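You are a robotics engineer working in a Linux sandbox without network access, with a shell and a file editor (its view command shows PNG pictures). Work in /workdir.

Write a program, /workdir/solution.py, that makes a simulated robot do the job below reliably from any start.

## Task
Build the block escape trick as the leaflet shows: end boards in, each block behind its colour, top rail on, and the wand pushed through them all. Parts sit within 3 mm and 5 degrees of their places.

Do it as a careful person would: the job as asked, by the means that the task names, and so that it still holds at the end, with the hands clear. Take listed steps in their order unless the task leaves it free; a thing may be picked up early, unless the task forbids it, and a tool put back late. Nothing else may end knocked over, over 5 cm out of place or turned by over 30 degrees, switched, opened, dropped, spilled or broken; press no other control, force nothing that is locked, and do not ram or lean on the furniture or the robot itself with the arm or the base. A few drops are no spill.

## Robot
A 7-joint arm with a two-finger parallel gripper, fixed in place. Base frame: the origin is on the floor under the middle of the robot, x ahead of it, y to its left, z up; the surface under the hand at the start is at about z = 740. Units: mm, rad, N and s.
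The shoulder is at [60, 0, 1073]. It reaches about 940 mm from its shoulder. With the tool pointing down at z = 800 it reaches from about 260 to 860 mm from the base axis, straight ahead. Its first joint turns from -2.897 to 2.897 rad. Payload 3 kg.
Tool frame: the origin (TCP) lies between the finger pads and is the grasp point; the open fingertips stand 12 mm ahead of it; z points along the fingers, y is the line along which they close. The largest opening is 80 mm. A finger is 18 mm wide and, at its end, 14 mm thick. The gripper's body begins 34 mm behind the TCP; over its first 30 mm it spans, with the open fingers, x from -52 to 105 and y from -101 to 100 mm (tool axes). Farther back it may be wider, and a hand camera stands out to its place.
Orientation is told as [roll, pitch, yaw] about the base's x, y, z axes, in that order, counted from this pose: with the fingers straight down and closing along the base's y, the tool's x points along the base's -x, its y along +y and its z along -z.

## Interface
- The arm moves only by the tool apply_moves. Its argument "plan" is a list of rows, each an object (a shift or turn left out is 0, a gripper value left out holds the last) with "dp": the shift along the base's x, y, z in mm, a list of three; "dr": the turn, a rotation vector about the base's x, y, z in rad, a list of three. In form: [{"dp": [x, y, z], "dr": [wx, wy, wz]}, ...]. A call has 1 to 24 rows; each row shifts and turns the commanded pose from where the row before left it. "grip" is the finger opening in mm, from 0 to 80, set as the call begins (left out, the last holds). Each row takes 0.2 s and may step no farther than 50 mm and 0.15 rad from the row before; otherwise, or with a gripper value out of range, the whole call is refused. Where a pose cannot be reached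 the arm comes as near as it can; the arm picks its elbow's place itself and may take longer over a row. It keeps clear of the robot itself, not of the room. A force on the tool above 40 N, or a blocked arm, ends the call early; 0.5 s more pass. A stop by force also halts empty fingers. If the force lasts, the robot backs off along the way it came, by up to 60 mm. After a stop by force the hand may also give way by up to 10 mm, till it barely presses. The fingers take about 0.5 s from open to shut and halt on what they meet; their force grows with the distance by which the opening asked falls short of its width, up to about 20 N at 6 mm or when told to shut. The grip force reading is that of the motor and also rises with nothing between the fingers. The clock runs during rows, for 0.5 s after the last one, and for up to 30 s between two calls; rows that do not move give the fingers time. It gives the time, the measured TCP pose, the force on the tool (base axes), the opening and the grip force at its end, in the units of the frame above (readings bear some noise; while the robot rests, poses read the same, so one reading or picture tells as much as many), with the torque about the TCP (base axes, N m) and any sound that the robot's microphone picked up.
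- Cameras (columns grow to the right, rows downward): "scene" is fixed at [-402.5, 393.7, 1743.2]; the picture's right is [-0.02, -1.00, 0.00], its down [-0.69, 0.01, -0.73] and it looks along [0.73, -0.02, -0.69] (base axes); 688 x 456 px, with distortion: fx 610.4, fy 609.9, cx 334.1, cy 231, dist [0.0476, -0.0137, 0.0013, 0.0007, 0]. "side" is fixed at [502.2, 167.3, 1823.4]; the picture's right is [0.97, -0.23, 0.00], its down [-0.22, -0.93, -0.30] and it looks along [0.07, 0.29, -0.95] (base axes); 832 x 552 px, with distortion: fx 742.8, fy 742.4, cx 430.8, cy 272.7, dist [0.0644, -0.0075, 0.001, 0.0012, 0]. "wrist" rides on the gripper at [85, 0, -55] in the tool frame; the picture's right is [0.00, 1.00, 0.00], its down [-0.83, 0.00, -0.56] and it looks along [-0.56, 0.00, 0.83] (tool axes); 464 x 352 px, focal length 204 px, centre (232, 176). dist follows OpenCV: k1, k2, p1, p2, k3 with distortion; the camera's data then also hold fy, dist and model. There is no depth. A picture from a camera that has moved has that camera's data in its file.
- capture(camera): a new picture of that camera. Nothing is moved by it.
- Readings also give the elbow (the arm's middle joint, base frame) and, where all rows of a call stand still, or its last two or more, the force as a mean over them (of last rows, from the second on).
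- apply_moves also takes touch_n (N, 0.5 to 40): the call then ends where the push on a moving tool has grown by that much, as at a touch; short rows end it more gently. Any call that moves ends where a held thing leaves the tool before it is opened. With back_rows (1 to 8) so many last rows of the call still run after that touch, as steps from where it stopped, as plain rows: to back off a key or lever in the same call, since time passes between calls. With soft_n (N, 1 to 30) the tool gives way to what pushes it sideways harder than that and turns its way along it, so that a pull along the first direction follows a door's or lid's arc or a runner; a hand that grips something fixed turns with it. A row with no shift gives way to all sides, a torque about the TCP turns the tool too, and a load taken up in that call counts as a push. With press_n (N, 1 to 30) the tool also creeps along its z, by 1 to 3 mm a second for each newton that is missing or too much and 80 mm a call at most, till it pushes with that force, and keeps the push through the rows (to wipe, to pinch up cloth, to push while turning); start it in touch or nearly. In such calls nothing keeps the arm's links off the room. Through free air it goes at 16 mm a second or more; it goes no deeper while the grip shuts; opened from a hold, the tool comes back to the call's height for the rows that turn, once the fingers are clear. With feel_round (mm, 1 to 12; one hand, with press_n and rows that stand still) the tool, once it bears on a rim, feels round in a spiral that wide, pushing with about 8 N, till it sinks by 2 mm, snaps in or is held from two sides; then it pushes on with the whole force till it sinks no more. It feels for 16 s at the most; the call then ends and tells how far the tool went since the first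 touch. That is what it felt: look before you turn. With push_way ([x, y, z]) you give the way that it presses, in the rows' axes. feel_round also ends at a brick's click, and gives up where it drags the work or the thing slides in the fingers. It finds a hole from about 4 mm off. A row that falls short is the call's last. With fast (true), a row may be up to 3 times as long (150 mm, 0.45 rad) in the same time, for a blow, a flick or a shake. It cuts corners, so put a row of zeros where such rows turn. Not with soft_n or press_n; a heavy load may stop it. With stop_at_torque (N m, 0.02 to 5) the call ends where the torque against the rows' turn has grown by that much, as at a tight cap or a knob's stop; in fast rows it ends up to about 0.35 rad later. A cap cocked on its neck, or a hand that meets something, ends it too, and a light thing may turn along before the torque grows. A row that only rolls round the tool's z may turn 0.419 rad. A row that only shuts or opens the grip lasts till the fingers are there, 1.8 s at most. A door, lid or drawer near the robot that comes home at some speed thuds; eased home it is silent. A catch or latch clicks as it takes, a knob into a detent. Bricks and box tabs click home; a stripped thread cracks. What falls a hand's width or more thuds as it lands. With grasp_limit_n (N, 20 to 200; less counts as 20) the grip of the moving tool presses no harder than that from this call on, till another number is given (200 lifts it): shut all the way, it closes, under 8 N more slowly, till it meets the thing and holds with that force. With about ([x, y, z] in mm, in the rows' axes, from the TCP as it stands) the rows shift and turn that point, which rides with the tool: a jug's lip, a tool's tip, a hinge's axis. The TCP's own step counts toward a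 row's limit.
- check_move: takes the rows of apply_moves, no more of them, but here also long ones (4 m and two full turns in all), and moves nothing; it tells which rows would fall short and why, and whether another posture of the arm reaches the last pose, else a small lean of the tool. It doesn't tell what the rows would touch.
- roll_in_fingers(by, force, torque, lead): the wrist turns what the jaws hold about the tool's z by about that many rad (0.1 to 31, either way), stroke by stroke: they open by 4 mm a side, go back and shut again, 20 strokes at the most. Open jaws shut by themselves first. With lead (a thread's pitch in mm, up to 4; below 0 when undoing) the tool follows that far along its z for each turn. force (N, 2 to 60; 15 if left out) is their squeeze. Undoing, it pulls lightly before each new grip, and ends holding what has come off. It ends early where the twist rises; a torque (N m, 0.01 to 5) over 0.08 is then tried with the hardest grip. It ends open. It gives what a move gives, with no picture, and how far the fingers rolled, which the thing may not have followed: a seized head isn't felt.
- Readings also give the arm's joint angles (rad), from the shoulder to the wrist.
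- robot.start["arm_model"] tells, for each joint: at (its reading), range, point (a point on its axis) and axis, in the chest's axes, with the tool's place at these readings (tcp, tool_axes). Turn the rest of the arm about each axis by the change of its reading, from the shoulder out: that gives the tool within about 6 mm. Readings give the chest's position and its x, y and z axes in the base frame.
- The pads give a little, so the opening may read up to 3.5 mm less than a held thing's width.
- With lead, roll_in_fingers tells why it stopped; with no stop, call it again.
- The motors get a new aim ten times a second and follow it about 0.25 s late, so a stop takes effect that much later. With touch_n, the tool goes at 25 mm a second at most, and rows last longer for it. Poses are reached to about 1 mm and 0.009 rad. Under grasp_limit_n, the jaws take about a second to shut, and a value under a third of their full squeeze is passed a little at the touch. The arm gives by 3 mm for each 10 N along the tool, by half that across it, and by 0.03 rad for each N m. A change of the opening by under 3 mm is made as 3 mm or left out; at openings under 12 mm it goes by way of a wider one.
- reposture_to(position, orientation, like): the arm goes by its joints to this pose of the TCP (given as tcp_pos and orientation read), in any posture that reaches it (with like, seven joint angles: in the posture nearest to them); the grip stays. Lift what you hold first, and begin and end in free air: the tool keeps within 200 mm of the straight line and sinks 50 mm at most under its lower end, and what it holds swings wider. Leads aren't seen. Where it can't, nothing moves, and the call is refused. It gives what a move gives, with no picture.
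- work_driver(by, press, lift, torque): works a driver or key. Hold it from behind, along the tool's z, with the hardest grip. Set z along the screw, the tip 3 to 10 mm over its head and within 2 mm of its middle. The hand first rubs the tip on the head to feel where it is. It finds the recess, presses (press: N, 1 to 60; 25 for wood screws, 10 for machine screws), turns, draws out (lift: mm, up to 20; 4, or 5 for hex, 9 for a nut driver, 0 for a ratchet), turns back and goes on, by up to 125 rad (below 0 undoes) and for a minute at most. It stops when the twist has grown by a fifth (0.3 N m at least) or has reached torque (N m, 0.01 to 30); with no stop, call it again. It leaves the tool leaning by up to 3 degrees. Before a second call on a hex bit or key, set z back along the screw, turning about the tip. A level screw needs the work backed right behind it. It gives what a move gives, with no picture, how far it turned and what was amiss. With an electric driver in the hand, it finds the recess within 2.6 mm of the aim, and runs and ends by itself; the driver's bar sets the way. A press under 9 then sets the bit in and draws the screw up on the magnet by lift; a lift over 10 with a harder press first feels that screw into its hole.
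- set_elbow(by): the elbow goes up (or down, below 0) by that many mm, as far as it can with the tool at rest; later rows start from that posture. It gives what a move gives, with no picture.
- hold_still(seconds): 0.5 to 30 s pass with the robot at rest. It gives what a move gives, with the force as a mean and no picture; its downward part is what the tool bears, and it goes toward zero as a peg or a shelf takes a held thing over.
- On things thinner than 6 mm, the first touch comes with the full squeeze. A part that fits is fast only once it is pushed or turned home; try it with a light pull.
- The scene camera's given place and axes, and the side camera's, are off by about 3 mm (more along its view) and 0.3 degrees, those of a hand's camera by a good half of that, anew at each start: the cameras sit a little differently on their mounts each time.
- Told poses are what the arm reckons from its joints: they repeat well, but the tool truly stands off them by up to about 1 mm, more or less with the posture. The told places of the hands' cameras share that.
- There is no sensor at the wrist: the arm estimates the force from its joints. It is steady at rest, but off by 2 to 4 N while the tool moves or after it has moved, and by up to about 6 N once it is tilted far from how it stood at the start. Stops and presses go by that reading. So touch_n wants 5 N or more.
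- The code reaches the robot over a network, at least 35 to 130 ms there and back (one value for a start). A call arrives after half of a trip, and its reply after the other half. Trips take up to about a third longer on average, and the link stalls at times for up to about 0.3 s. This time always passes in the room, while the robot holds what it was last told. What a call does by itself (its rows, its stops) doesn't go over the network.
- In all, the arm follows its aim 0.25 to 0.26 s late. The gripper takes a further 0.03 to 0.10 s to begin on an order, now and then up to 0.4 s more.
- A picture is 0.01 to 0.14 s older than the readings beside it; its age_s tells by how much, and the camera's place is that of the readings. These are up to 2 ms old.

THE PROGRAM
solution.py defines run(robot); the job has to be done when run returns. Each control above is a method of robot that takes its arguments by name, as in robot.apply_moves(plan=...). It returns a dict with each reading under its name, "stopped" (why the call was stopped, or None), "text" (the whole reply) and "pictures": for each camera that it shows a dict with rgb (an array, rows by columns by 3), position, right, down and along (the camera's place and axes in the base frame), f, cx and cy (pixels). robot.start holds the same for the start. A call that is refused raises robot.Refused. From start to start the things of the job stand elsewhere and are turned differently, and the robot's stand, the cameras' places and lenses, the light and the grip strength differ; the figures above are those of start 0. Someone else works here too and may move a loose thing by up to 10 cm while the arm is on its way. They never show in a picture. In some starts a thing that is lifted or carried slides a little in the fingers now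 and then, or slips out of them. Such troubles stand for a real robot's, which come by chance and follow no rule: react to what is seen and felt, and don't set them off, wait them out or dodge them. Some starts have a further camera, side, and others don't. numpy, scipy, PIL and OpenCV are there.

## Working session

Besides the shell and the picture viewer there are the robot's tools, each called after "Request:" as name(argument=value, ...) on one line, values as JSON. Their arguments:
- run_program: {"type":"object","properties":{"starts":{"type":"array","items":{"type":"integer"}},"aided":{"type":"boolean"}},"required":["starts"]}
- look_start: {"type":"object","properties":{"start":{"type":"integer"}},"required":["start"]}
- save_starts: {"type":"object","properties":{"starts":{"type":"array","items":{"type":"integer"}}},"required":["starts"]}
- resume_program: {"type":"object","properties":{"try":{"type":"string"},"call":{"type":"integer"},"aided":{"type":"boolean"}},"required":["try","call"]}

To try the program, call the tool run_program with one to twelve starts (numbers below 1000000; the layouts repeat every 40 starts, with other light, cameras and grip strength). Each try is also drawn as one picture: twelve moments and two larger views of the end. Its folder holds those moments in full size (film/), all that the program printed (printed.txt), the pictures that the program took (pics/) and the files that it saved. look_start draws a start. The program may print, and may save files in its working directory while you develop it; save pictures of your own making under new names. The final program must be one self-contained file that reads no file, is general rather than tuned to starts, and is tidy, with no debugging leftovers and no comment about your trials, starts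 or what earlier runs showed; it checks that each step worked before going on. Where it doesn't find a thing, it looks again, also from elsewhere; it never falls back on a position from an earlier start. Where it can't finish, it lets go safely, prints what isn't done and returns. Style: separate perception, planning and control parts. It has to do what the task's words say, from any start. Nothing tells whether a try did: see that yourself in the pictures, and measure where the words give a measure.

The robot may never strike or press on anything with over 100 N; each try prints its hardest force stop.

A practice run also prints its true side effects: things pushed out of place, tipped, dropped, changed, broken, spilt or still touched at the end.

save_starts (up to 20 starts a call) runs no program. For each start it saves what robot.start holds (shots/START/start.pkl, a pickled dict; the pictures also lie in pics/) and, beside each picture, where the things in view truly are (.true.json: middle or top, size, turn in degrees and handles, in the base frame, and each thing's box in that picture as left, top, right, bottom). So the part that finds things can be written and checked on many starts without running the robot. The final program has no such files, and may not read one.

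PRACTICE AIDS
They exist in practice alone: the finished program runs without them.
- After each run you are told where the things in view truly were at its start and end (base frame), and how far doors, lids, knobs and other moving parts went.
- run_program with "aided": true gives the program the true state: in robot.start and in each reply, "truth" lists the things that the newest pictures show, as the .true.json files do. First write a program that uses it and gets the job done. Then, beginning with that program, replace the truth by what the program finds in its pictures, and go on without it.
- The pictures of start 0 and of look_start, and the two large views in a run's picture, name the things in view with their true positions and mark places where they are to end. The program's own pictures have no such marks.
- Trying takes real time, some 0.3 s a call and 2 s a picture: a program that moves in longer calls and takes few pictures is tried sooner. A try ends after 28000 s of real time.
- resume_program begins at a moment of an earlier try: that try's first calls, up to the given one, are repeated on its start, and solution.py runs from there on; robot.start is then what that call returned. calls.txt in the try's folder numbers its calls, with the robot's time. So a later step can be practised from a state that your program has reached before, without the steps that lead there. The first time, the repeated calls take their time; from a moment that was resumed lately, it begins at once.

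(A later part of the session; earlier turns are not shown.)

Request:
run_program(starts=[5], aided=true)

```text
start 5: the program ran to its end; ended at 81 s after 78 calls; force stops 0; side effects: none; picture: runs/004_start5/film.png
truly, at the start (base frame, mm): weighted plinth middle [539.0, 54.0, 755.0], turned 91.0 degrees; green block middle [629.0, 366.0, 762.0], turned 142.0 degrees; red block middle [571.0, 313.0, 762.0], turned -87.0 degrees; yellow block middle [641.0, 442.0, 762.0], turned -177.0 degrees; purple block middle [577.0, 445.0, 762.0], turned -93.0 degrees; orange block middle [635.0, 310.0, 762.0], turned -3.0 degrees; blue block middle [574.0, 379.0, 762.0], turned -3.0 degrees; end board middle [707.0, 413.0, 774.0], turned -93.0 degrees; end board middle [703.0, 333.0, 774.0], turned -93.0 degrees; top rail middle [745.0, -167.0, 762.0], turned -89.0 degrees; black wand middle [695.0, -168.0, 762.0], turned -89.0 degrees; wand tray middle [723.0, -167.0, 751.0], turned -89.0 degrees
truly, at the end (base frame, mm): weighted plinth middle [539.0, 54.0, 755.0], turned 91.0 degrees; green block middle [629.0, 366.0, 762.0], turned 142.0 degrees; red block middle [571.0, 313.0, 762.0], turned -87.0 degrees; yellow block middle [641.0, 442.0, 762.0], turned -177.0 degrees; purple block middle [577.0, 445.0, 762.0], turned -93.0 degrees; orange block middle [635.0, 310.0, 762.0], turned -3.0 degrees; blue block middle [574.0, 379.0, 762.0], turned -3.0 degrees; end board middle [707.0, 413.0, 774.0], turned -93.0 degrees; end board middle [703.0, 333.0, 774.0], turned -93.0 degrees; top rail middle [745.0, -167.0, 762.0], turned -89.0 degrees; black wand middle [695.0, -168.0, 762.0], turned -89.0 degrees; wand tray middle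 [723.0, -167.0, 751.0], turned -89.0 degrees; block escape leaflet middle [895.0, 130.0, 873.0], turned -90.0 degrees
ast pose from here)', 'would fall short': 'row 1 (row 1: the arm is stretched; short by 255.0 mm and 0.0 rad; no clear posture reaches the last pose from here)', 'truth': [{'name': 'weighted plinth', 'centre': [539.0, 54.0, 755.0], 'size': [280.0, 100.0, 30.0], 'yaw': 91.0, 'tilt': 0, 'foot_top_z': [740.0, 770.0]}, {'name': 'green block', 'centre': [629.0, 366.0, 762.0], 'size': [32.0, 32.0, 32.0], 'yaw': 142.0, 'tilt': 0, 'foot_top_z': [746.0, 778.0]}, {'name': 'red block', 'centre': [571.0, 313.0, 762.0], 'size': [32.0, 32.0, 32.0], 'yaw': -87.0, 'tilt': 0, 'foot_top_z': [746.0, 778.0]}, {'name': 'yellow block', 'centre': [641.0, 442.0, 762.0], 'size': [32.0, 32.0, 32.0], 'yaw': -177.0, 'tilt': 0, 'foot_top_z': [746.0, 778.0]}, {'name': 'purple block', 'centre': [577.0, 445.0, 762.0], 'size': [32.0, 32.0, 32.0], 'yaw': -93.0, 'tilt': 0, 'foot_top_z': [746.0, 778.0]}, {'name': 'orange block', 'centre': [635.0, 310.0, 762.0], 'size': [32.0, 32.0, 32.0], 'yaw': -3.0, 'tilt': 0, 'foot_top_z': [746.0, 778.0]}, {'name': 'blue block', 'centre': [574.0, 379.0, 762.0], 'size': [32.0, 32.0, 32.0], 'yaw': -3.0, 'tilt': 0, 'foot_top_z': [746.0, 778.0]}, {'name': 'end board', 'centre': [707.0, 413.0, 774.0], 'size': [12.0, 44.0, 57.0], 'yaw': -93.0, 'tilt': 0, 'foot_top_z': [746.0, 803.0]}, {'name': 'end board', 'centre': [703.0, 333.0, 774.0], 'size': [12.0, 44.0, 57.0], 'yaw': -93.0, 'tilt': 0, 'foot_top_z': [746.0, 803.0]}, {'name': 'top rail', 'centre': [745.0, -167.0, 762.0], 'size': [268.0, 38.0, 12.0], 'yaw': -89.0, 'tilt': 0, 'foot_top_z': [756.0, 768.0]}, {'name': 'black wand', 'centre': [695.0, -168.0, 762.0], 'size': [294.0, 12.0, 12.0], 'yaw': -89.0, 'tilt':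 0, 'foot_top_z': [756.0, 768.0]}, {'name': 'wand tray', 'centre': [723.0, -167.0, 751.0], 'size': [320.0, 115.0, 22.0], 'yaw': -89.0, 'tilt': 0, 'foot_top_z': [740.0, 762.0]}, {'name': 'block escape leaflet', 'centre': [895.0, 130.0, 873.0], 'size': [420.0, 193.0, 265.0], 'yaw': -90.0, 'tilt': 0, 'foot_top_z': [740.0, 1005.0]}], 'pictures': {}}
taken
clock: 80.8
tcp_pos: [727.3, -165.8, 897.1]
orientation: [0.002, 0.351, 0.002]
force: [-0.7, 0.2, 0.7]
mean force: [-0.66, 0.11, 0.69]
moment: [-0.18, -0.04, 0.01]
finger_gap: 32.0
grip_force: 0.1
joint angles: [-0.094, 0.869, -0.201, 1.169, 0.07, 1.457, -0.272]
elbow: [350.9, -43.9, 1214.9]
joints allow a turn about the tool's z of: [2.618, -3.665]
chest position: [-0.1, -0.2, 1073.0]
chest axes: [[1.0, 0.0, 0.0], [0.0, 1.0, 0.0], [0.0, 0.0, 1.0]]
taken
```

```bash
cd /workdir; ls runs/004_start5 runs/004_start5/*/; cut -c1-400 runs/004_start5/printed.txt | head -90; head -20 runs/004_start5/calls.txt; cat runs/004_start5/pics/*4*json
```

```text
runs/004_start5:
calls.txt
film
film.png
pics
printed.txt
solution.py

runs/004_start5/film/:
00_0s.png
01_6s.png
02_18s.png
03_23s.png
04_30s.png
05_38s.png
06_49s.png
07_55s.png
08_61s.png
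09_66s.png
10_77s.png
11_81s.png

runs/004_start5/pics/:
000_scene.json
000_scene.png
000_side.json
000_side.png
000_wrist.json
000_wrist.png
004_wrist.json
004_wrist.png
009_wrist.json
009_wrist.png
013_wrist.json
013_wrist.png
018_wrist.json
018_wrist.png
023_wrist.json
023_wrist.png
028_wrist.json
028_wrist.png
032_wrist.json
032_wrist.png
037_wrist.json
037_wrist.png
042_wrist.json
042_wrist.png
047_wrist.json
047_wrist.png
051_wrist.json
051_wrist.png
056_wrist.json
056_wrist.png
061_wrist.json
061_wrist.png
066_wrist.json
066_wrist.png
071_wrist.json
071_wrist.png
075_wrist.json
075_wrist.png
080_wrist.json
080_wrist.png
085_wrist.json
085_wrist.png
089_wrist.json
089_wrist.png
091_wrist.json
091_wrist.png
/workdir/runs/004_start5 dict_keys(['stopped', 'text', 'clock', 'tcp_pos', 'orientation', 'force', 'moment', 'finger_gap', 'grip_force', 'joint angles', 'elbow', 'chest position', 'chest axes', 'truth', 'pictures', 'arm_model'])
[{'name': 'weighted plinth', 'centre': [539.0, 54.0, 755.0], 'size': [280.0, 100.0, 30.0], 'yaw': 91.0, 'tilt': 0, 'foot_top_z': [740.0, 770.0]}, {'name': 'green block', 'centre': [629.0, 366.0, 762.0], 'size': [32.0, 32.0, 32.0], 'yaw': 142.0, 'tilt': 0, 'foot_top_z': [746.0, 778.0]}, {'name': 'red block', 'centre': [571.0, 313.0, 762.0], 'size': [32.0, 32.0, 32.0], 'yaw': -87.0, 'tilt': 0, 'foot
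go [ 482.2  -75.2 1053.1] [482.2, -75.4, 1053.1] [0.0, -0.003, 0.0] None [-0.1, 0.3, 0.2] []
go [ 577.8   54.  1053.1] [576.7, 53.2, 1053.8] [-0.005, 0.592, -0.001] None [-1.2, 0.9, 1.1] []
go [577.8  54.  876.9] [578.0, 53.4, 877.0] [-0.002, 0.595, 0.0] None [0.2, 0.7, 1.1] []
taken
clock: 3.8
tcp_pos: [578.0, 53.4, 877.0]
orientation: [-0.002, 0.595, 0.0]
force: [0.2, 0.7, 1.1]
moment: [-0.13, 0.05, -0.06]
finger_gap: 80.0
grip_force: 0.1
joint angles: [-0.016, 0.529, 0.113, 1.813, -0.003, 1.396, 0.101]
elbow: [290.0, 5.9, 1304.9]
joints allow a turn about the tool's z of: [2.094, -4.363]
chest position: [-0.2, -0.2, 1073.0]
chest axes: [[1.0, 0.0, 0.0001], [0.0, 1.0, 0.0], [-0.0001, 0.0, 1.0]]
dict_keys(['stopped', 'text', 'taken', 'truth', 'pictures'])
go [577.8  54.  880. ] [577.9, 53.5, 880.3] [-0.002, 0.592, 0.0] None [0.2, 0.6, 1.1] []
go [578.2 -50.  880. ] [578.2, -51.2, 880.2] [0.0, 0.592, 0.002] None [0.2, 2.4, 2.2] []
go [578.2 -50.  796.9] [577.8, -50.3, 796.7] [-0.002, 0.593, 0.0] None [-1.6, -0.8, 1.7] []
go [578.2 -50.  880. ] [577.6, -50.7, 880.1] [-0.002, 0.589, 0.0] None [-0.1, 0.3, 0.8] []
go [578.2  54.  880. ] [577.8, 54.0, 880.1] [-0.005, 0.592, -0.002] None [0.8, -0.9, -1.4] []
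go [578.2  54.  796.9] [577.9, 53.4, 796.6] [-0.002, 0.593, 0.0] None [0.1, -0.5, 2.9] []
go [578.2  54.  880. ] [577.9, 53.5, 880.3] [-0.002, 0.59, -0.002] None [-0.8, 0.2, 1.3] []
go [578.2 160.  880. ] [578.1, 160.0, 879.5] [-0.005, 0.591, -0.002] None [-0.2, -0.6, 2.1] []
go [578.2 160.  796.9] [577.9, 159.6, 796.9] [-0.001, 0.594, 0.0] None [1.5, 0.2, 1.7] []
go [578.2 160.  880. ] [577.7, 158.9, 880.0] [-0.001, 0.59, 0.0] None [-1.1, -0.9, 0.4] []
go [547.5 -60.  880. ] [548.2, -59.5, 879.9] [-0.004, -0.002, 0.0] None [-0.8, 0.1, 2.3] []
go [547.5 -60.  814.2] [547.1, -60.6, 814.3] [-0.002, -0.002, 0.0] None [-0.6, 1.7, 1.8] []
go [547.5 -60.  880. ] [547.1, -60.6, 879.2] [-0.002, -0.002, 0.0] None [0.1, -0.9, -1.1] []
go [547.5  54.  880. ] [547.1, 54.2, 879.7] [-0.004, -0.002, 0.0] None [-0.3, 0.1, -0.1] []
go [547.5  54.  814.2] [548.0, 53.3, 814.1] [-0.002, -0.002, 0.0] None [-0.2, 1.4, 1.2] []
go [547.5  54.  880. ] [546.7, 53.1, 879.1] [-0.002, -0.002, 0.0] None [0.2, 1.9, 0.2] []
go [547.5 168.  880. ] [547.3, 168.1, 879.6] [-0.004, 0.0, -0.002] None [-0.2, -1.1, 0.3] []
go [547.5 168.  814.2] [547.9, 167.6, 814.7] [-0.002, -0.002, 0.0] None [-0.5, 0.0, 1.6] []
go [547.5 168.  880. ] [546.9, 167.5, 879.7] [-0.002, -0.002, 0.0] None [-0.8, -0.9, 0.1] []
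go [539.  147.5 880. ] [539.0, 147.0, 880.2] [0.002, -0.005, 1.574] None [1.6, 0.1, 1.4] []
go [539.  147.5 814.2] [539.0, 147.9, 814.1] [0.0, 0.002, 1.572] None [-2.7, -0.1, 1.7] []
go [539.  147.5 880. ] [539.1, 147.3, 880.4] [-0.002, 0.002, 1.571] None [-0.2, 0.3, 1.1] []
go [539.  -37.5 880. ] [538.8, -36.8, 880.2] [0.002, 0.004, -1.572] None [0.7, 1.1, 1.8] []
go [539.  -37.5 814.2] [539.2, -37.2, 813.5] [0.002, 0.004, -1.572] None [0.9, -0.7, 0.1] []
go [539.  -37.5 880. ] [538.8, -36.8, 879.8] [0.002, 0.004, -1.572] None [0.4, 1.7, -0.2] []
go [704.  321.2 880. ] [703.6, 321.8, 879.3] [-0.003, 0.002, -1.572] None [-1.2, -0.4, 1.1] []
go [704.  321.2 837.4] [703.6, 320.8, 837.6] [-0.002, 0.002, -1.572] None [-1.1, 1.4, 0.2] []
go [704.  321.2 880. ] [703.6, 320.9, 880.0] [-0.002, 0.002, -1.572] None [0.9, -1.1, 1.6] []
go [715.8 333.  880. ] [715.5, 332.9, 878.9] [-0.003, 0.003, -0.004] None [-2.8, -1.6, 2.0] []
go [715.8 333.  837.4] [716.1, 333.5, 837.3] [-0.003, 0.004, -0.007] None [0.2, 0.0, 1.1] []
go [715.8 333.  880. ] [715.5, 332.7, 879.4] [-0.002, 0.002, -0.007] None [0.2, -1.0, -2.2] []
go [708.4 328.6 880. ] [708.1, 329.2, 879.4] [0.004, 0.004, -0.794] None [-0.3, 0.6, 0.0] []
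go [708.4 328.6 845.7] [708.7, 329.2, 847.4] [0.005, 0.004, -0.789] None [-0.3, 1.7, 1.9] []
go [708.4 328.6 880. ] [708.6, 328.7, 880.3] [0.002, 0.0, -0.789] None [0.0, 1.4, -0.9] []
go [571.  301.2 880. ] [571.3, 301.6, 880.5] [0.0, 0.0, -1.576] None [-0.7, 0.1, -0.6] []
go [571.  301.2 822.4] [571.3, 300.7, 822.5] [-0.002, 0.0, -1.572] None [-0.3, 0.3, 1.2] []
go [571.  301.2 902.5] [570.9, 301.3, 902.6] [-0.002, 0.0, -1.572] None [0.9, -0.3, 0.5] []
go [616.9 380.  902.5] [616.8, 380.3, 901.8] [0.0, 0.349, 0.0] None [0.0, 0.5, -0.9] []
go [616.9 380.  902.5] [616.8, 380.4, 902.2] [0.0, 0.349, -0.004] None [0.3, 0.2, -0.7] []
go [616.9 380.  902.5] [616.8, 380.4, 902.2] [0.0, 0.349, -0.004] None [0.3, 0.2, -0.7] []
go [ 731.8 -270.   902.5] [732.4, -269.0, 902.2] [0.002, 0.0, 0.003] None [-1.1, 0.8, 0.6] []
go [ 731.8 -270.   817.4] [732.1, -269.0, 816.9] [-0.002, 0.0, 0.0] None [-2.1, -1.8, 0.9] []
go [ 731.8 -270.   880. ] [731.9, -268.8, 879.3] [-0.002, 0.0, 0.002] None [-0.8, 0.5, 1.5] []
go [ 731.8 -167.   880. ] [731.3, -166.0, 880.0] [-0.003, -0.002, 0.0] None [1.6, -1.0, 1.2] []
go [ 731.8 -167.   817.4] [732.2, -166.1, 817.8] [-0.002, -0.002, 0.0] None [0.7, -0.1, -1.1] []
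go [ 731.8 -167.   880. ] [731.7, -166.2, 879.6] [-0.002, 0.0, 0.002] None [1.5, 0.7, 0.8] []
go [731.8 -60.  880. ] [732.3, -58.5, 879.9] [-0.003, -0.002, 0.0] None [0.7, 0.1, 0.8] []
go [731.8 -60.  817.4] [732.6, -59.7, 817.8] [0.0, 0.0, 0.0] None [-1.1, 0.5, 2.0] []
go [731.8 -60.  897.5] [732.1, -59.1, 897.3] [-0.002, -0.002, 0.002] None [0.6, -0.3, -0.1] []
go [ 726.9 -167.   897.5] [727.4, -165.8, 897.6] [0.005, 0.351, 0.003] None [-0.6, 0.9, 0.3] []
go [ 726.9 -167.   897.5] [727.3, -165.8, 897.1] [0.002, 0.351, 0.002] None [-0.7, 0.1, 0.7] []
would fall short: row 1 (row 1: the arm is stretched; short by 255.0 mm and 0.0 rad; no clear posture reaches the last pose from here)
{'stopped': None, 'text': 'would fall short: row 1 (row 1: the arm is stretched; short by 255.0 mm and 0.0 rad; no clear posture reaches the last pose from here)', 'would fall short': 'row 1 (row 1: the arm is stretched; short by 255.0 mm and 0.0 rad; no clear posture reaches the last pose from here)', 'truth': [{'name': 'weighted plinth', 'centre': [539.0, 54.0, 755.0], 'size': [280.0, 100.0, 30.
taken
clock: 80.8
tcp_pos: [727.3, -165.8, 897.1]
orientation: [0.002, 0.351, 0.002]
force: [-0.7, 0.2, 0.7]
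mean force: [-0.66, 0.11, 0.69]
moment: [-0.18, -0.04, 0.01]
finger_gap: 32.0
grip_force: 0.1
joint angles: [-0.094, 0.869, -0.201, 1.169, 0.07, 1.457, -0.272]
elbow: [350.9, -43.9, 1214.9]
joints allow a turn about the tool's z of: [2.618, -3.665]
chest position: [-0.1, -0.2, 1073.0]
chest axes: [[1.0, 0.0, 0.0], [0.0, 1.0, 0.0], [0.0, 0.0, 1.0]]
taken
1 0.8 s apply_moves
2 2.4 s apply_moves
3 3.8 s apply_moves
4 4.0 s capture
5 4.8 s apply_moves
6 6.0 s apply_moves
7 7.2 s apply_moves
8 7.3 s capture
9 8.3 s apply_moves
10 9.5 s apply_moves
11 10.7 s apply_moves
12 10.8 s capture
13 11.8 s apply_moves
14 13.0 s apply_moves
15 14.1 s apply_moves
16 14.2 s capture
17 15.2 s apply_moves
18 17.6 s apply_moves
19 19.3 s apply_moves
20 19.4 s capture
{"position": [537.9, 53.6, 969.5], "right": [-0.0004, 1.0, -0.0019], "down": [1.0, 0.0004, 0.0026], "along": [0.0026, -0.0019, -1.0], "f": 204.5, "cx": 232.0, "cy": 176.0, "age_s": 0.103}{"position": [538.9, 47.8, 868.5], "right": [1.0, -0.0024, 0.0014], "down": [-0.0028, -0.8285, 0.56], "along": [-0.0002, -0.56, -0.8285], "f": 204.5, "cx": 232.0, "cy": 176.0, "age_s": 0.12}{"position": [703.6, 405.5, 892.3], "right": [1.0, -0.0026, -0.0019], "down": [-0.0011, -0.828, 0.5608], "along": [-0.003, -0.5608, -0.828], "f": 204.5, "cx": 232.0, "cy": 176.0, "age_s": 0.105}
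```

```bash
cd /workdir; cat > dev/mont.py <<'E'
import sys, cv2, numpy as np, glob, os
def mont(files,out,scale=2,cols=2,gain=1.0):
    ims=[]
    for f in files:
        im=cv2.imread(f)
        im=np.clip(im.astype(np.float32)*gain,0,255).astype(np.uint8)
        im=cv2.resize(im,None,fx=scale,fy=scale,interpolation=cv2.INTER_CUBIC if scale>1 else cv2.INTER_AREA)
        cv2.putText(im,os.path.basename(f)[:-4],(5,18),0,0.6,(0,255,255),1)
        ims.append(im)
    h=max(i.shape[0] for i in ims); w=max(i.shape[1] for i in ims)
    ims=[cv2.copyMakeBorder(i,0,h-i.shape[0],0,w-i.shape[1],0) for i in ims]
    while len(ims)%cols: ims.append(ims[0]*0)
    cv2.imwrite(out,np.vstack([np.hstack(ims[r:r+cols]) for r in range(0,len(ims),cols)]))
if __name__=='__main__':
    d=sys.argv[1]; sc=float(sys.argv[2]); cols=int(sys.argv[3]); g=float(sys.argv[4])
    fs=[]
    for n in sys.argv[5:]: fs+=sorted(glob.glob(f'{d}/pics/{int(n):03d}_*.png'))
    mont(fs,'v/m.png',sc,cols,g)
E
python3 dev/mont.py runs/004_start5 2 2 1.6 4 9 13 37
```

```text
(no output)
```

View /workdir/v/m.png

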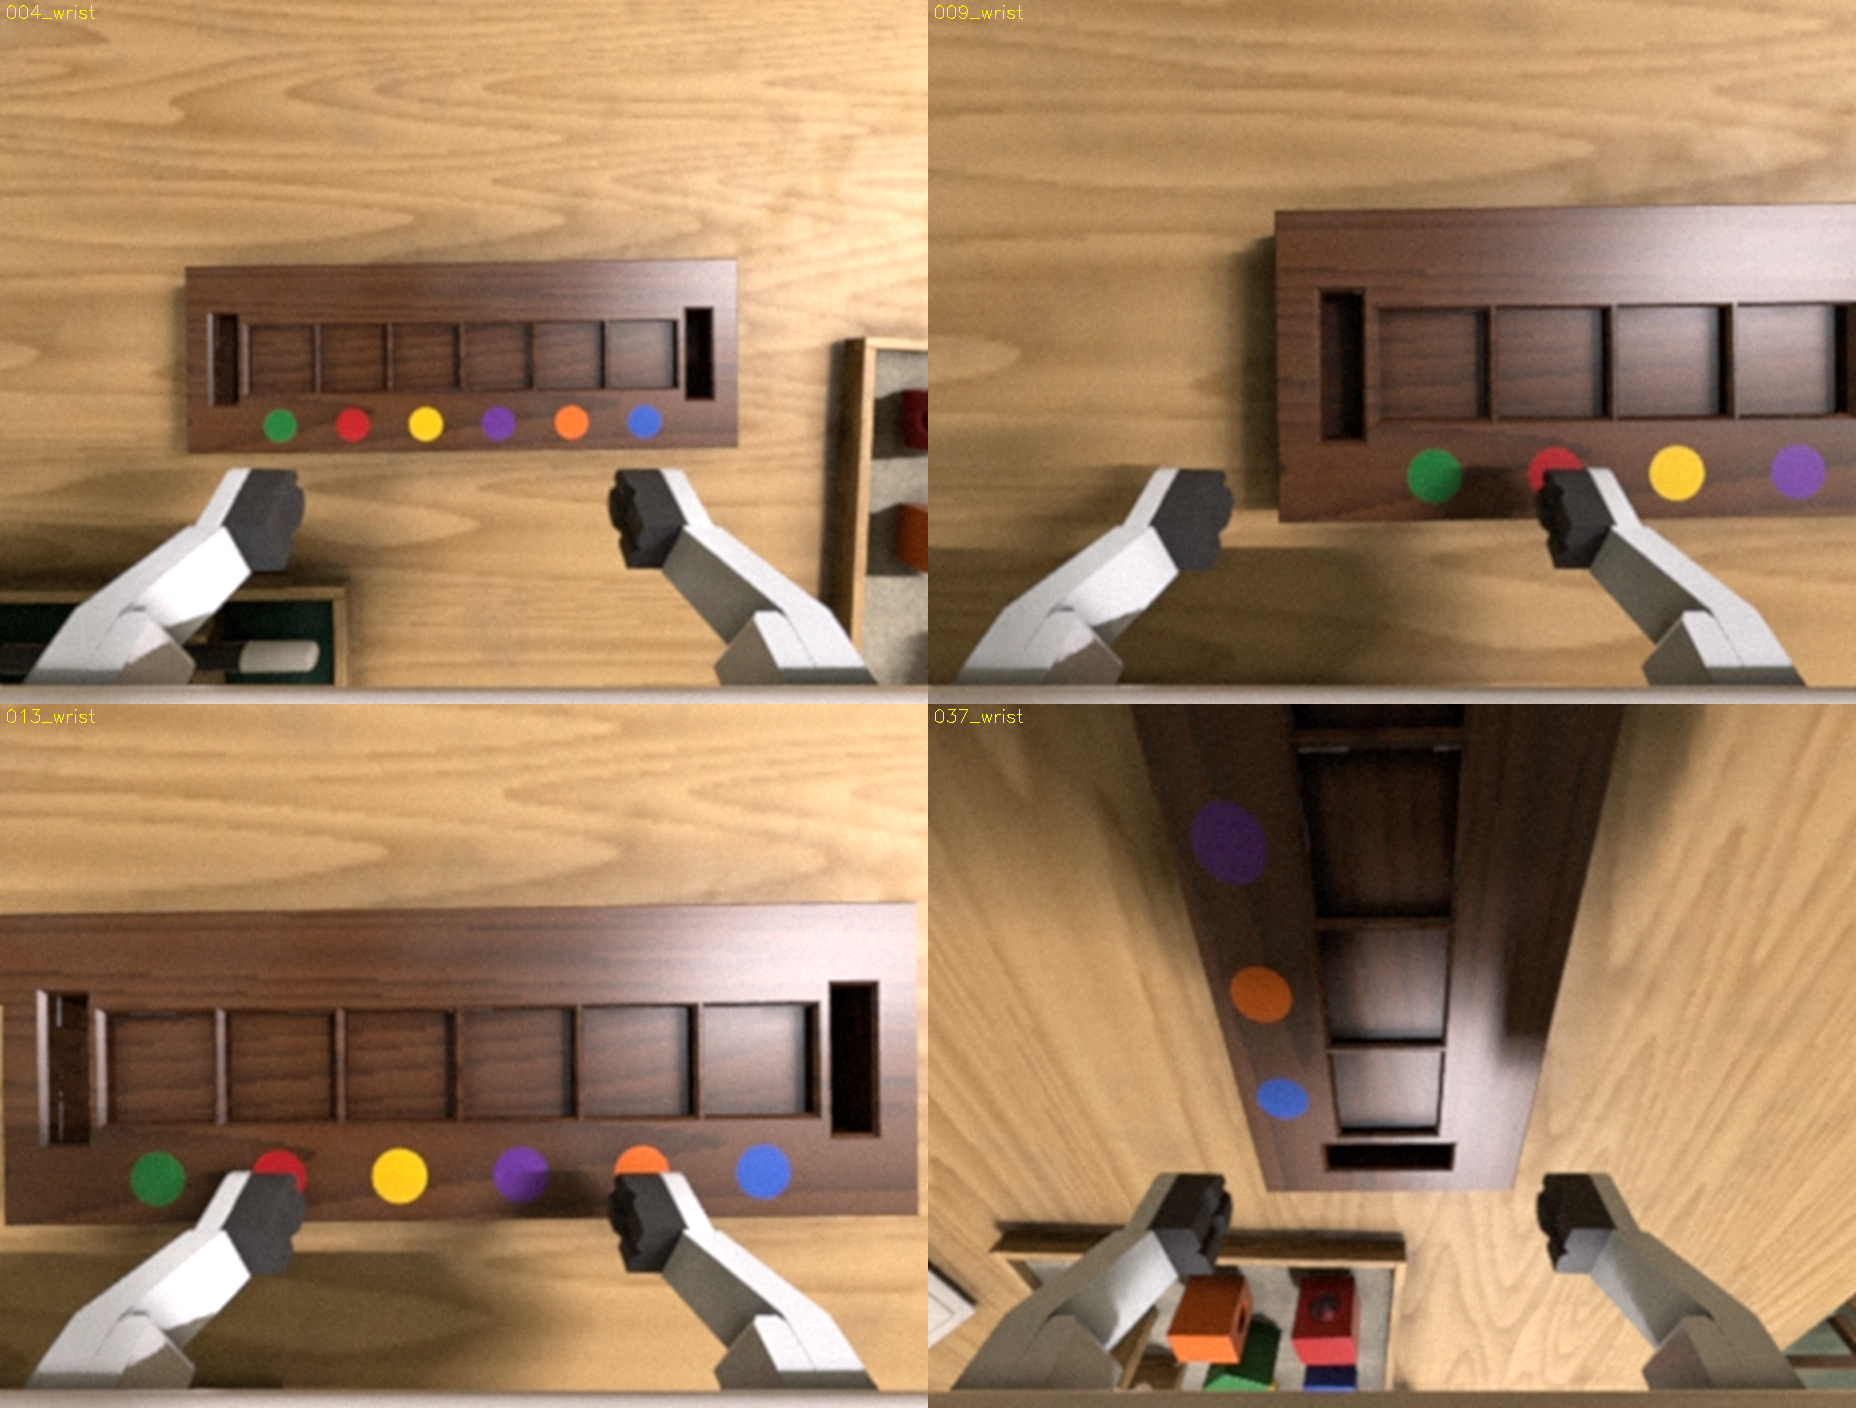

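```bash
cd /workdir; python3 dev/mont.py runs/004_start5 2 2 1.6 47 51 56 61; cp v/m.png v/m1.png;  python3 dev/mont.py runs/004_start5 2 2 1.8 71 75 85 89
```

```text
(no output)
```

View /workdir/v/m1.png

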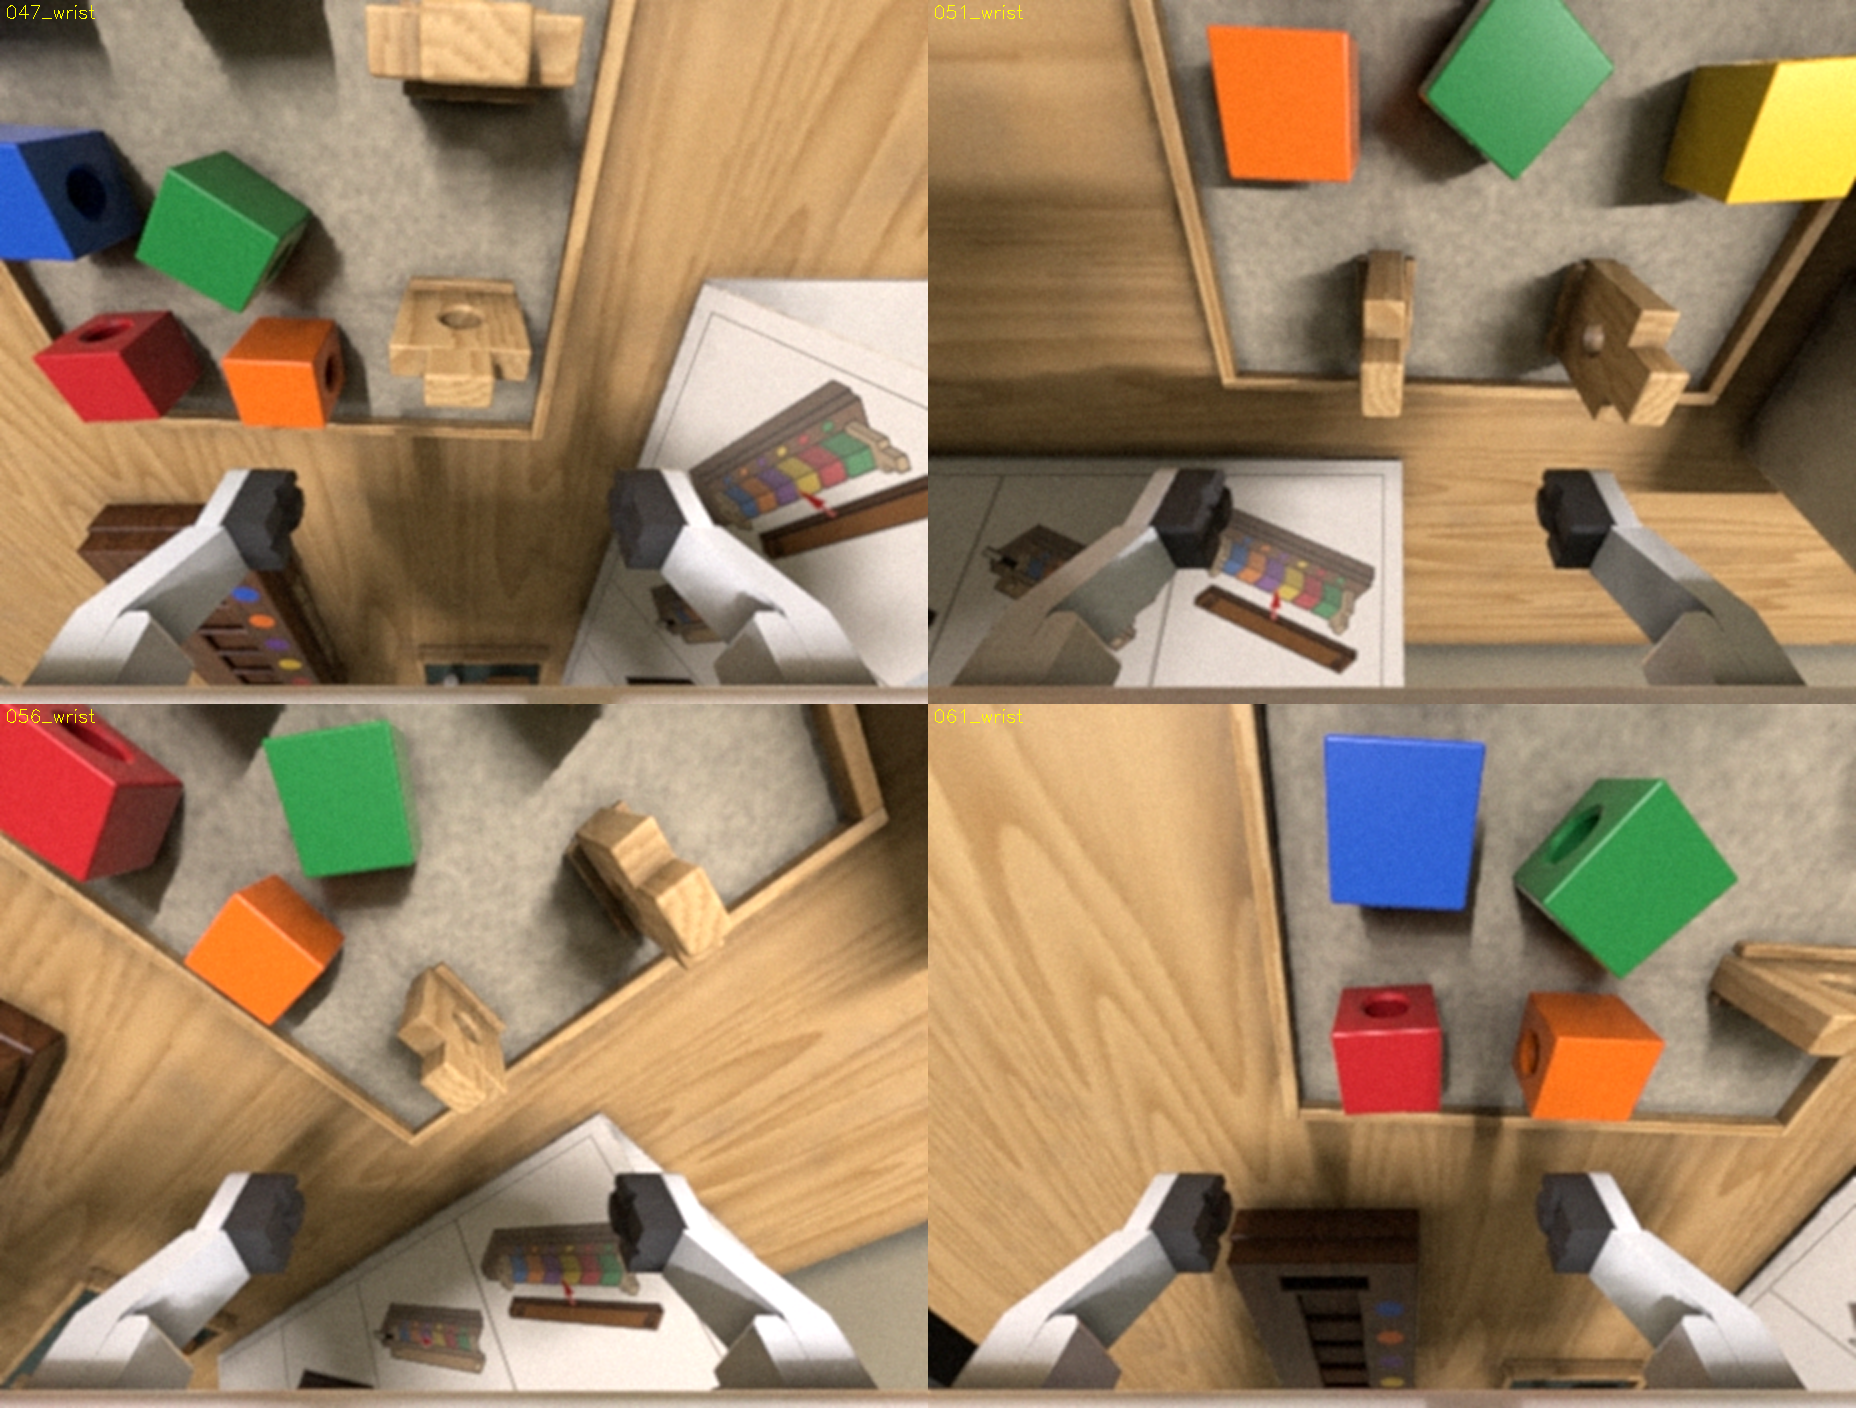

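View /workdir/v/m.png

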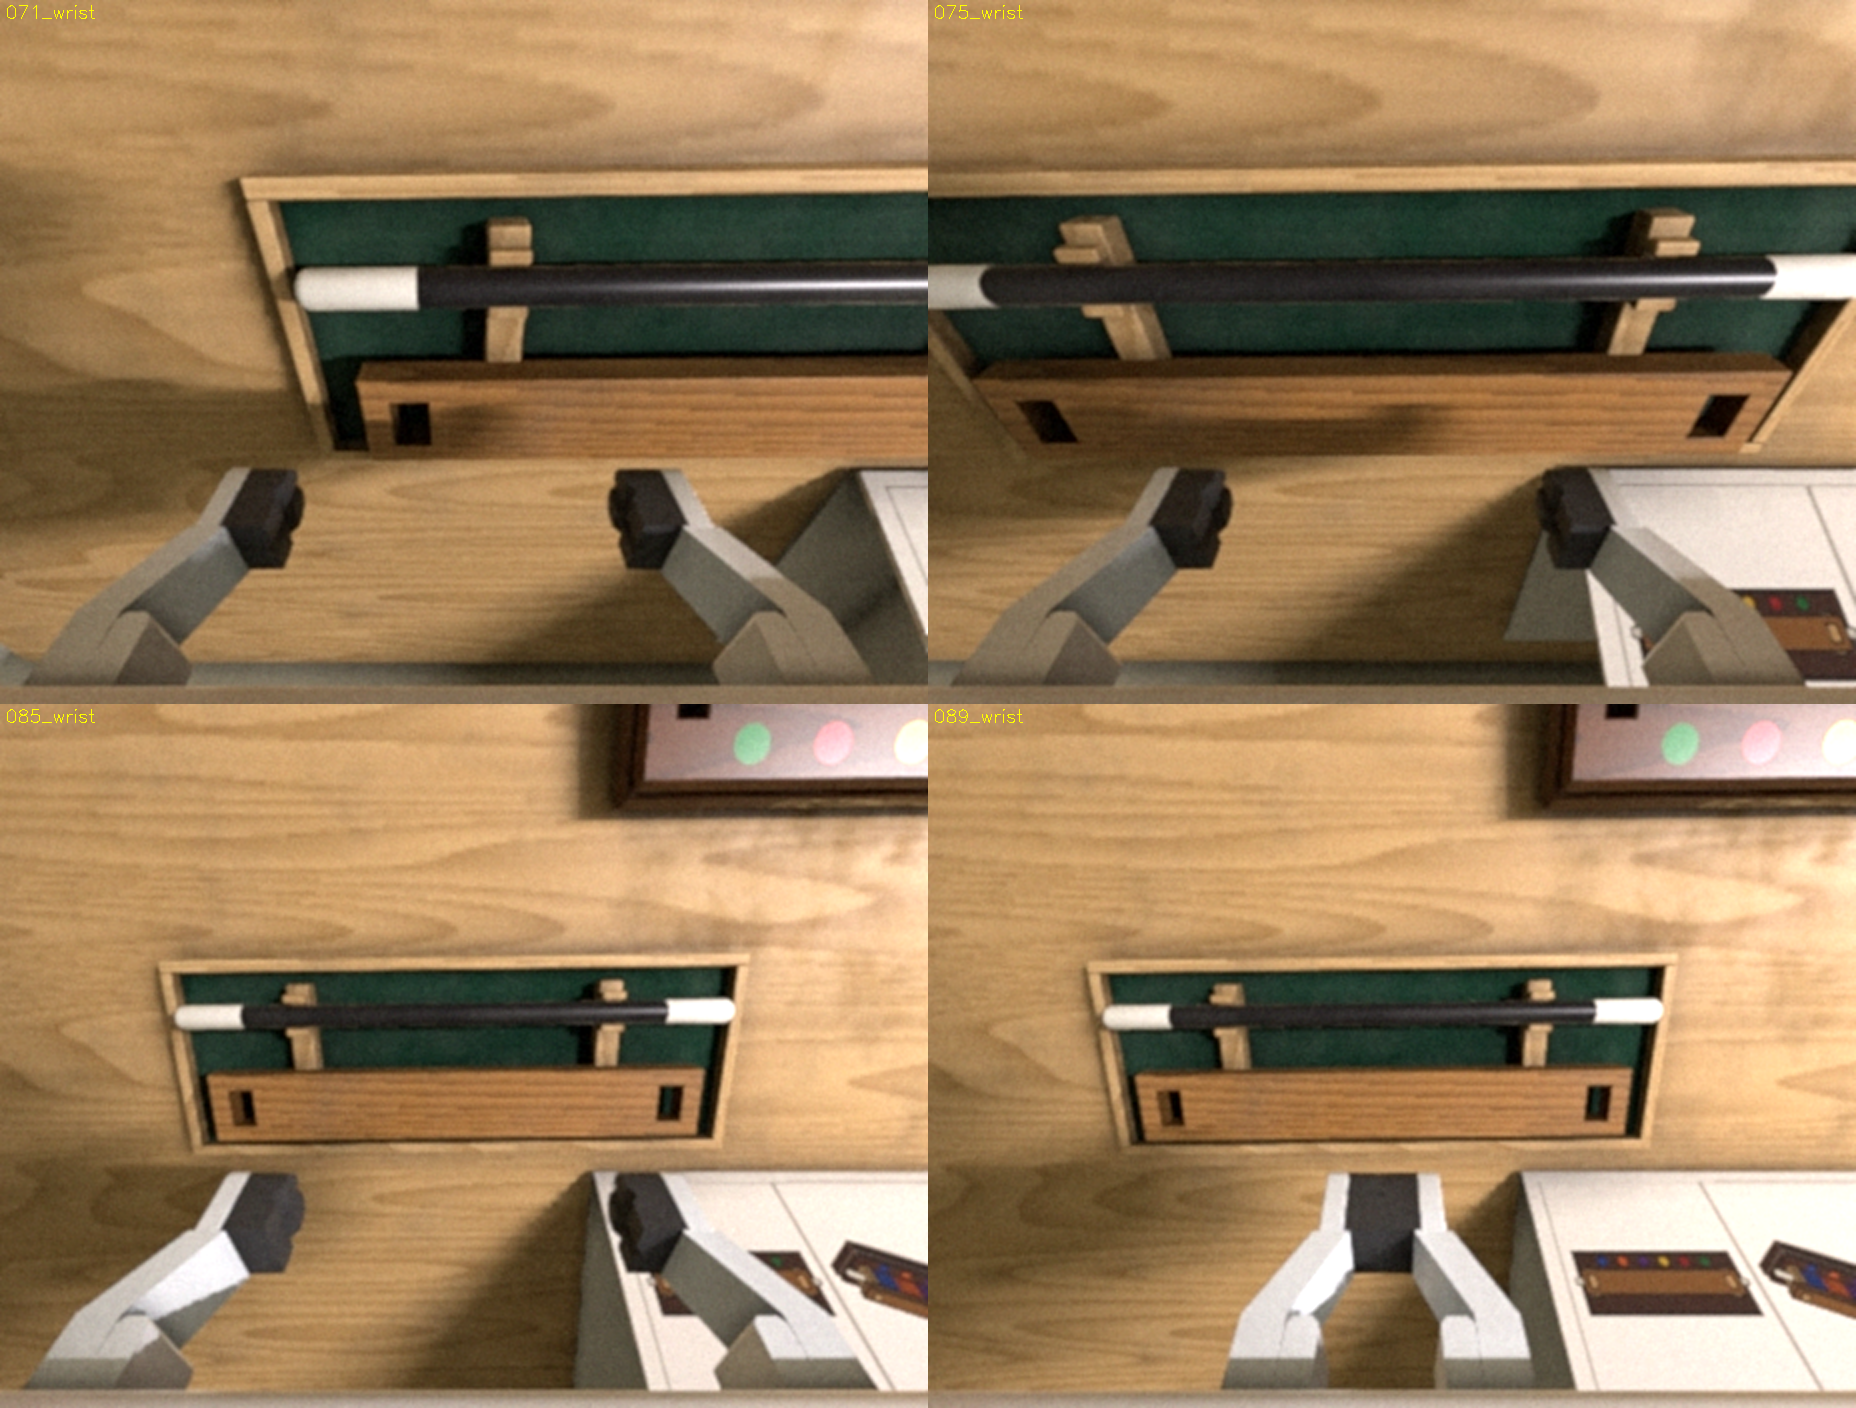

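```bash
cd /workdir; cat > dev/u.py <<'E'
import cv2, json, glob, numpy as np
from scipy.spatial.transform import Rotation as Rot
from scipy.optimize import least_squares
def load(d,n,cam='wrist'):
    j=json.load(open(f'{d}/pics/{n:03d}_{cam}.json'))
    j['rgb']=cv2.imread(f'{d}/pics/{n:03d}_{cam}.png')[:,:,::-1].copy()
    return j
class Cam:
    def __init__(s,j,corr=None):
        s.p=np.array(j['position'],float); R=np.array([j['right'],j['down'],j['along']],float).T
        u,_,v=np.linalg.svd(R); s.R=u@v; s.f=j['f']; s.c=np.array([j['cx'],j['cy']]); s.im=j['rgb']
        if corr is not None:
            s.p=s.p+s.R@corr[:3]; s.R=s.R@Rot.from_rotvec(corr[3:6]).as_matrix()
            if len(corr)>6: s.f=s.f*(1+corr[6])
    def proj(s,P):
        q=(np.asarray(P,float)-s.p)@s.R
        return q[...,:2]/q[...,2:]*s.f+s.c-0.5
    def back(s,uv,z):
        uv=np.asarray(uv,float); d=np.concatenate([(uv+0.5-s.c)/s.f,np.ones(uv.shape[:-1]+(1,))],-1)@s.R.T
        return s.p+d*((z-s.p[2])/d[...,2:])
    def ortho(s,o,ex,ey,xr,yr,res):
        xs=np.arange(xr[0],xr[1],res); ys=np.arange(yr[1],yr[0],-res)
        X,Y=np.meshgrid(xs,ys); P=np.array(o)+X[...,None]*np.array(ex)+Y[...,None]*np.array(ey)
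        uv=s.proj(P).astype(np.float32)
        return cv2.remap(s.im,uv[...,0],uv[...,1],cv2.INTER_CUBIC)
def grid(im,xr,yr,res,step=5,gain=1.6):
    im=np.clip(im[:,:,::-1].astype(np.float32)*gain,0,255).astype(np.uint8).copy(); o=im.copy()
    for x in np.arange(np.ceil(xr[0]/step)*step,xr[1],step):
        u=int(round((x-xr[0])/res)); cv2.line(o,(u,0),(u,im.shape[0]),(255,255,0),1)
        if x%(2*step)==0: cv2.putText(im,'%d'%x,(u+1,12),0,0.4,(0,255,255),1); cv2.putText(o,'%d'%x,(u+1,12),0,0.4,(0,255,255),1)
    for y in np.arange(np.ceil(yr[0]/step)*step,yr[1],step):
        v=int(round((yr[1]-y)/res)); cv2.line(o,(0,v),(im.shape[1],v),(255,255,0),1)
        if y%(2*step)==0: cv2.putText(im,'%d'%y,(1,v-1),0,0.4,(0,255,255),1); cv2.putText(o,'%d'%y,(1,v-1),0,0.4,(0,255,255),1)
    return cv2.addWeighted(im,0.75,o,0.25,0)
E
cat > dev/cal0.py <<'E'
import sys; sys.path.insert(0,'dev')
from u import *
D='runs/004_start5'
ns=[4,9,13,18,23,28,32,37,42]
J=[load(D,n) for n in ns]
def frame(x):
    a=x[2]; return np.array([x[0],x[1],770.]),np.array([np.cos(a),np.sin(a),0]),np.array([-np.sin(a),np.cos(a),0])
x=np.array([539,54,np.radians(91),0,0,0,0,0,0,0,37,-35,770.])
def dots(x):
    o,ex,ey=frame(x); o[2]=x[12]
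    return np.array([o+ex*(i-2.5)*x[10]+ey*x[11] for i in range(6)])
for it in range(3):
    obs=[]
    for k,j in enumerate(J):
        c=Cam(j,x[3:10]); o,ex,ey=frame(x)
        for i,P in enumerate(dots(x)):
            uv=c.proj(P)
            if not(20<uv[0]<444 and 20<uv[1]<222): continue
            im=c.ortho(P,ex,ey,(-14,14.01),(-14.01,14),0.2).astype(float)
            n=im.shape[0]; yy,xx=np.mgrid[:im.shape[0],:im.shape[1]]; r=np.hypot(xx-70,yy-70)*0.2
            lin=im
            a=np.median(lin[r<4],0); b=np.median(lin[(r>11.5)&(r<13.5)],0)
            t=(lin-b)@(a-b)/np.sum((a-b)**2)
            m=((t>0.5)&(r<13)).astype(np.uint8)
            ar=m.sum()*0.04; cx=(xx*m).sum()/m.sum(); cy=(yy*m).sum()/m.sum()
            Q=P+ex*(cx-70)*0.2-ey*(cy-70)*0.2
            if it==2: print(ns[k],i,'diam',round(2*np.sqrt(ar/np.pi),2),round((cx-70)*.2,2),round((cy-70)*.2,2))
            if 16<2*np.sqrt(ar/np.pi)<19: obs.append((k,i,c.proj(Q)))
    def res(x):
        cs=[Cam(j,x[3:10]) for j in J]; d=dots(x)
        return np.concatenate([cs[k].proj(d[i])-uv for k,i,uv in obs]+[x[3:6]/3*0.3,x[6:9]/0.005*0.3,[x[9]/0.0001]])
    r=least_squares(res,x,loss='soft_l1',f_scale=0.3); x=r.x
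    print(np.round(x,4),np.degrees(x[2]),len(obs),np.std(r.fun))
np.save('dev/cal0.npy',x)
o,ex,ey=frame(x)
ims=[]
for n,xr in ((9,(-145,-65)),(18,(65,145))):
    c=Cam(load(D,n),x[3:10]); ims.append(grid(c.ortho(o,ex,ey,xr,(-52,52),0.1),xr,(-52,52),0.1,gain=2.5))
cv2.imwrite('v/m.png',np.hstack(ims))
E
python3 dev/cal0.py
```

```text
[ 5.417401e+02  5.354280e+01  1.582900e+00  2.019000e+00 -8.384000e-01
 -2.229800e+00  2.500000e-03 -1.700000e-03  3.500000e-03  0.000000e+00
  3.574580e+01 -3.062970e+01  7.711764e+02] 90.69481408952659 8 0.6001872579587161
[ 5.379266e+02  5.354710e+01  1.580000e+00  2.071100e+00 -1.625900e+00
 -1.503200e+00 -5.000000e-04 -2.100000e-03  3.700000e-03 -0.000000e+00
  3.570310e+01 -3.413770e+01  7.707147e+02] 90.52682786957708 8 0.10032343739312331
4 0 diam 15.75 -0.06 0.03
4 1 diam 15.77 0.01 0.06
4 2 diam 16.54 0.06 0.01
4 3 diam 16.31 0.01 0.06
4 4 diam 16.3 0.07 0.02
4 5 diam 16.13 -0.03 -0.08
37 3 diam 15.98 -0.03 -0.02
37 4 diam 15.97 0.11 0.09
37 5 diam 16.07 -0.09 -0.02
42 0 diam 15.75 0.16 0.01
42 1 diam 15.86 0.15 0.0
42 2 diam 16.06 -0.01 -0.01
[ 5.291649e+02  5.372580e+01  1.581600e+00  2.014800e+00 -1.276000e+00
 -2.573100e+00  1.000000e-04 -5.000000e-04  2.000000e-03 -0.000000e+00
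  3.604610e+01 -4.348320e+01  7.698934e+02] 90.6162043780062 6 0.08999362008644383
```

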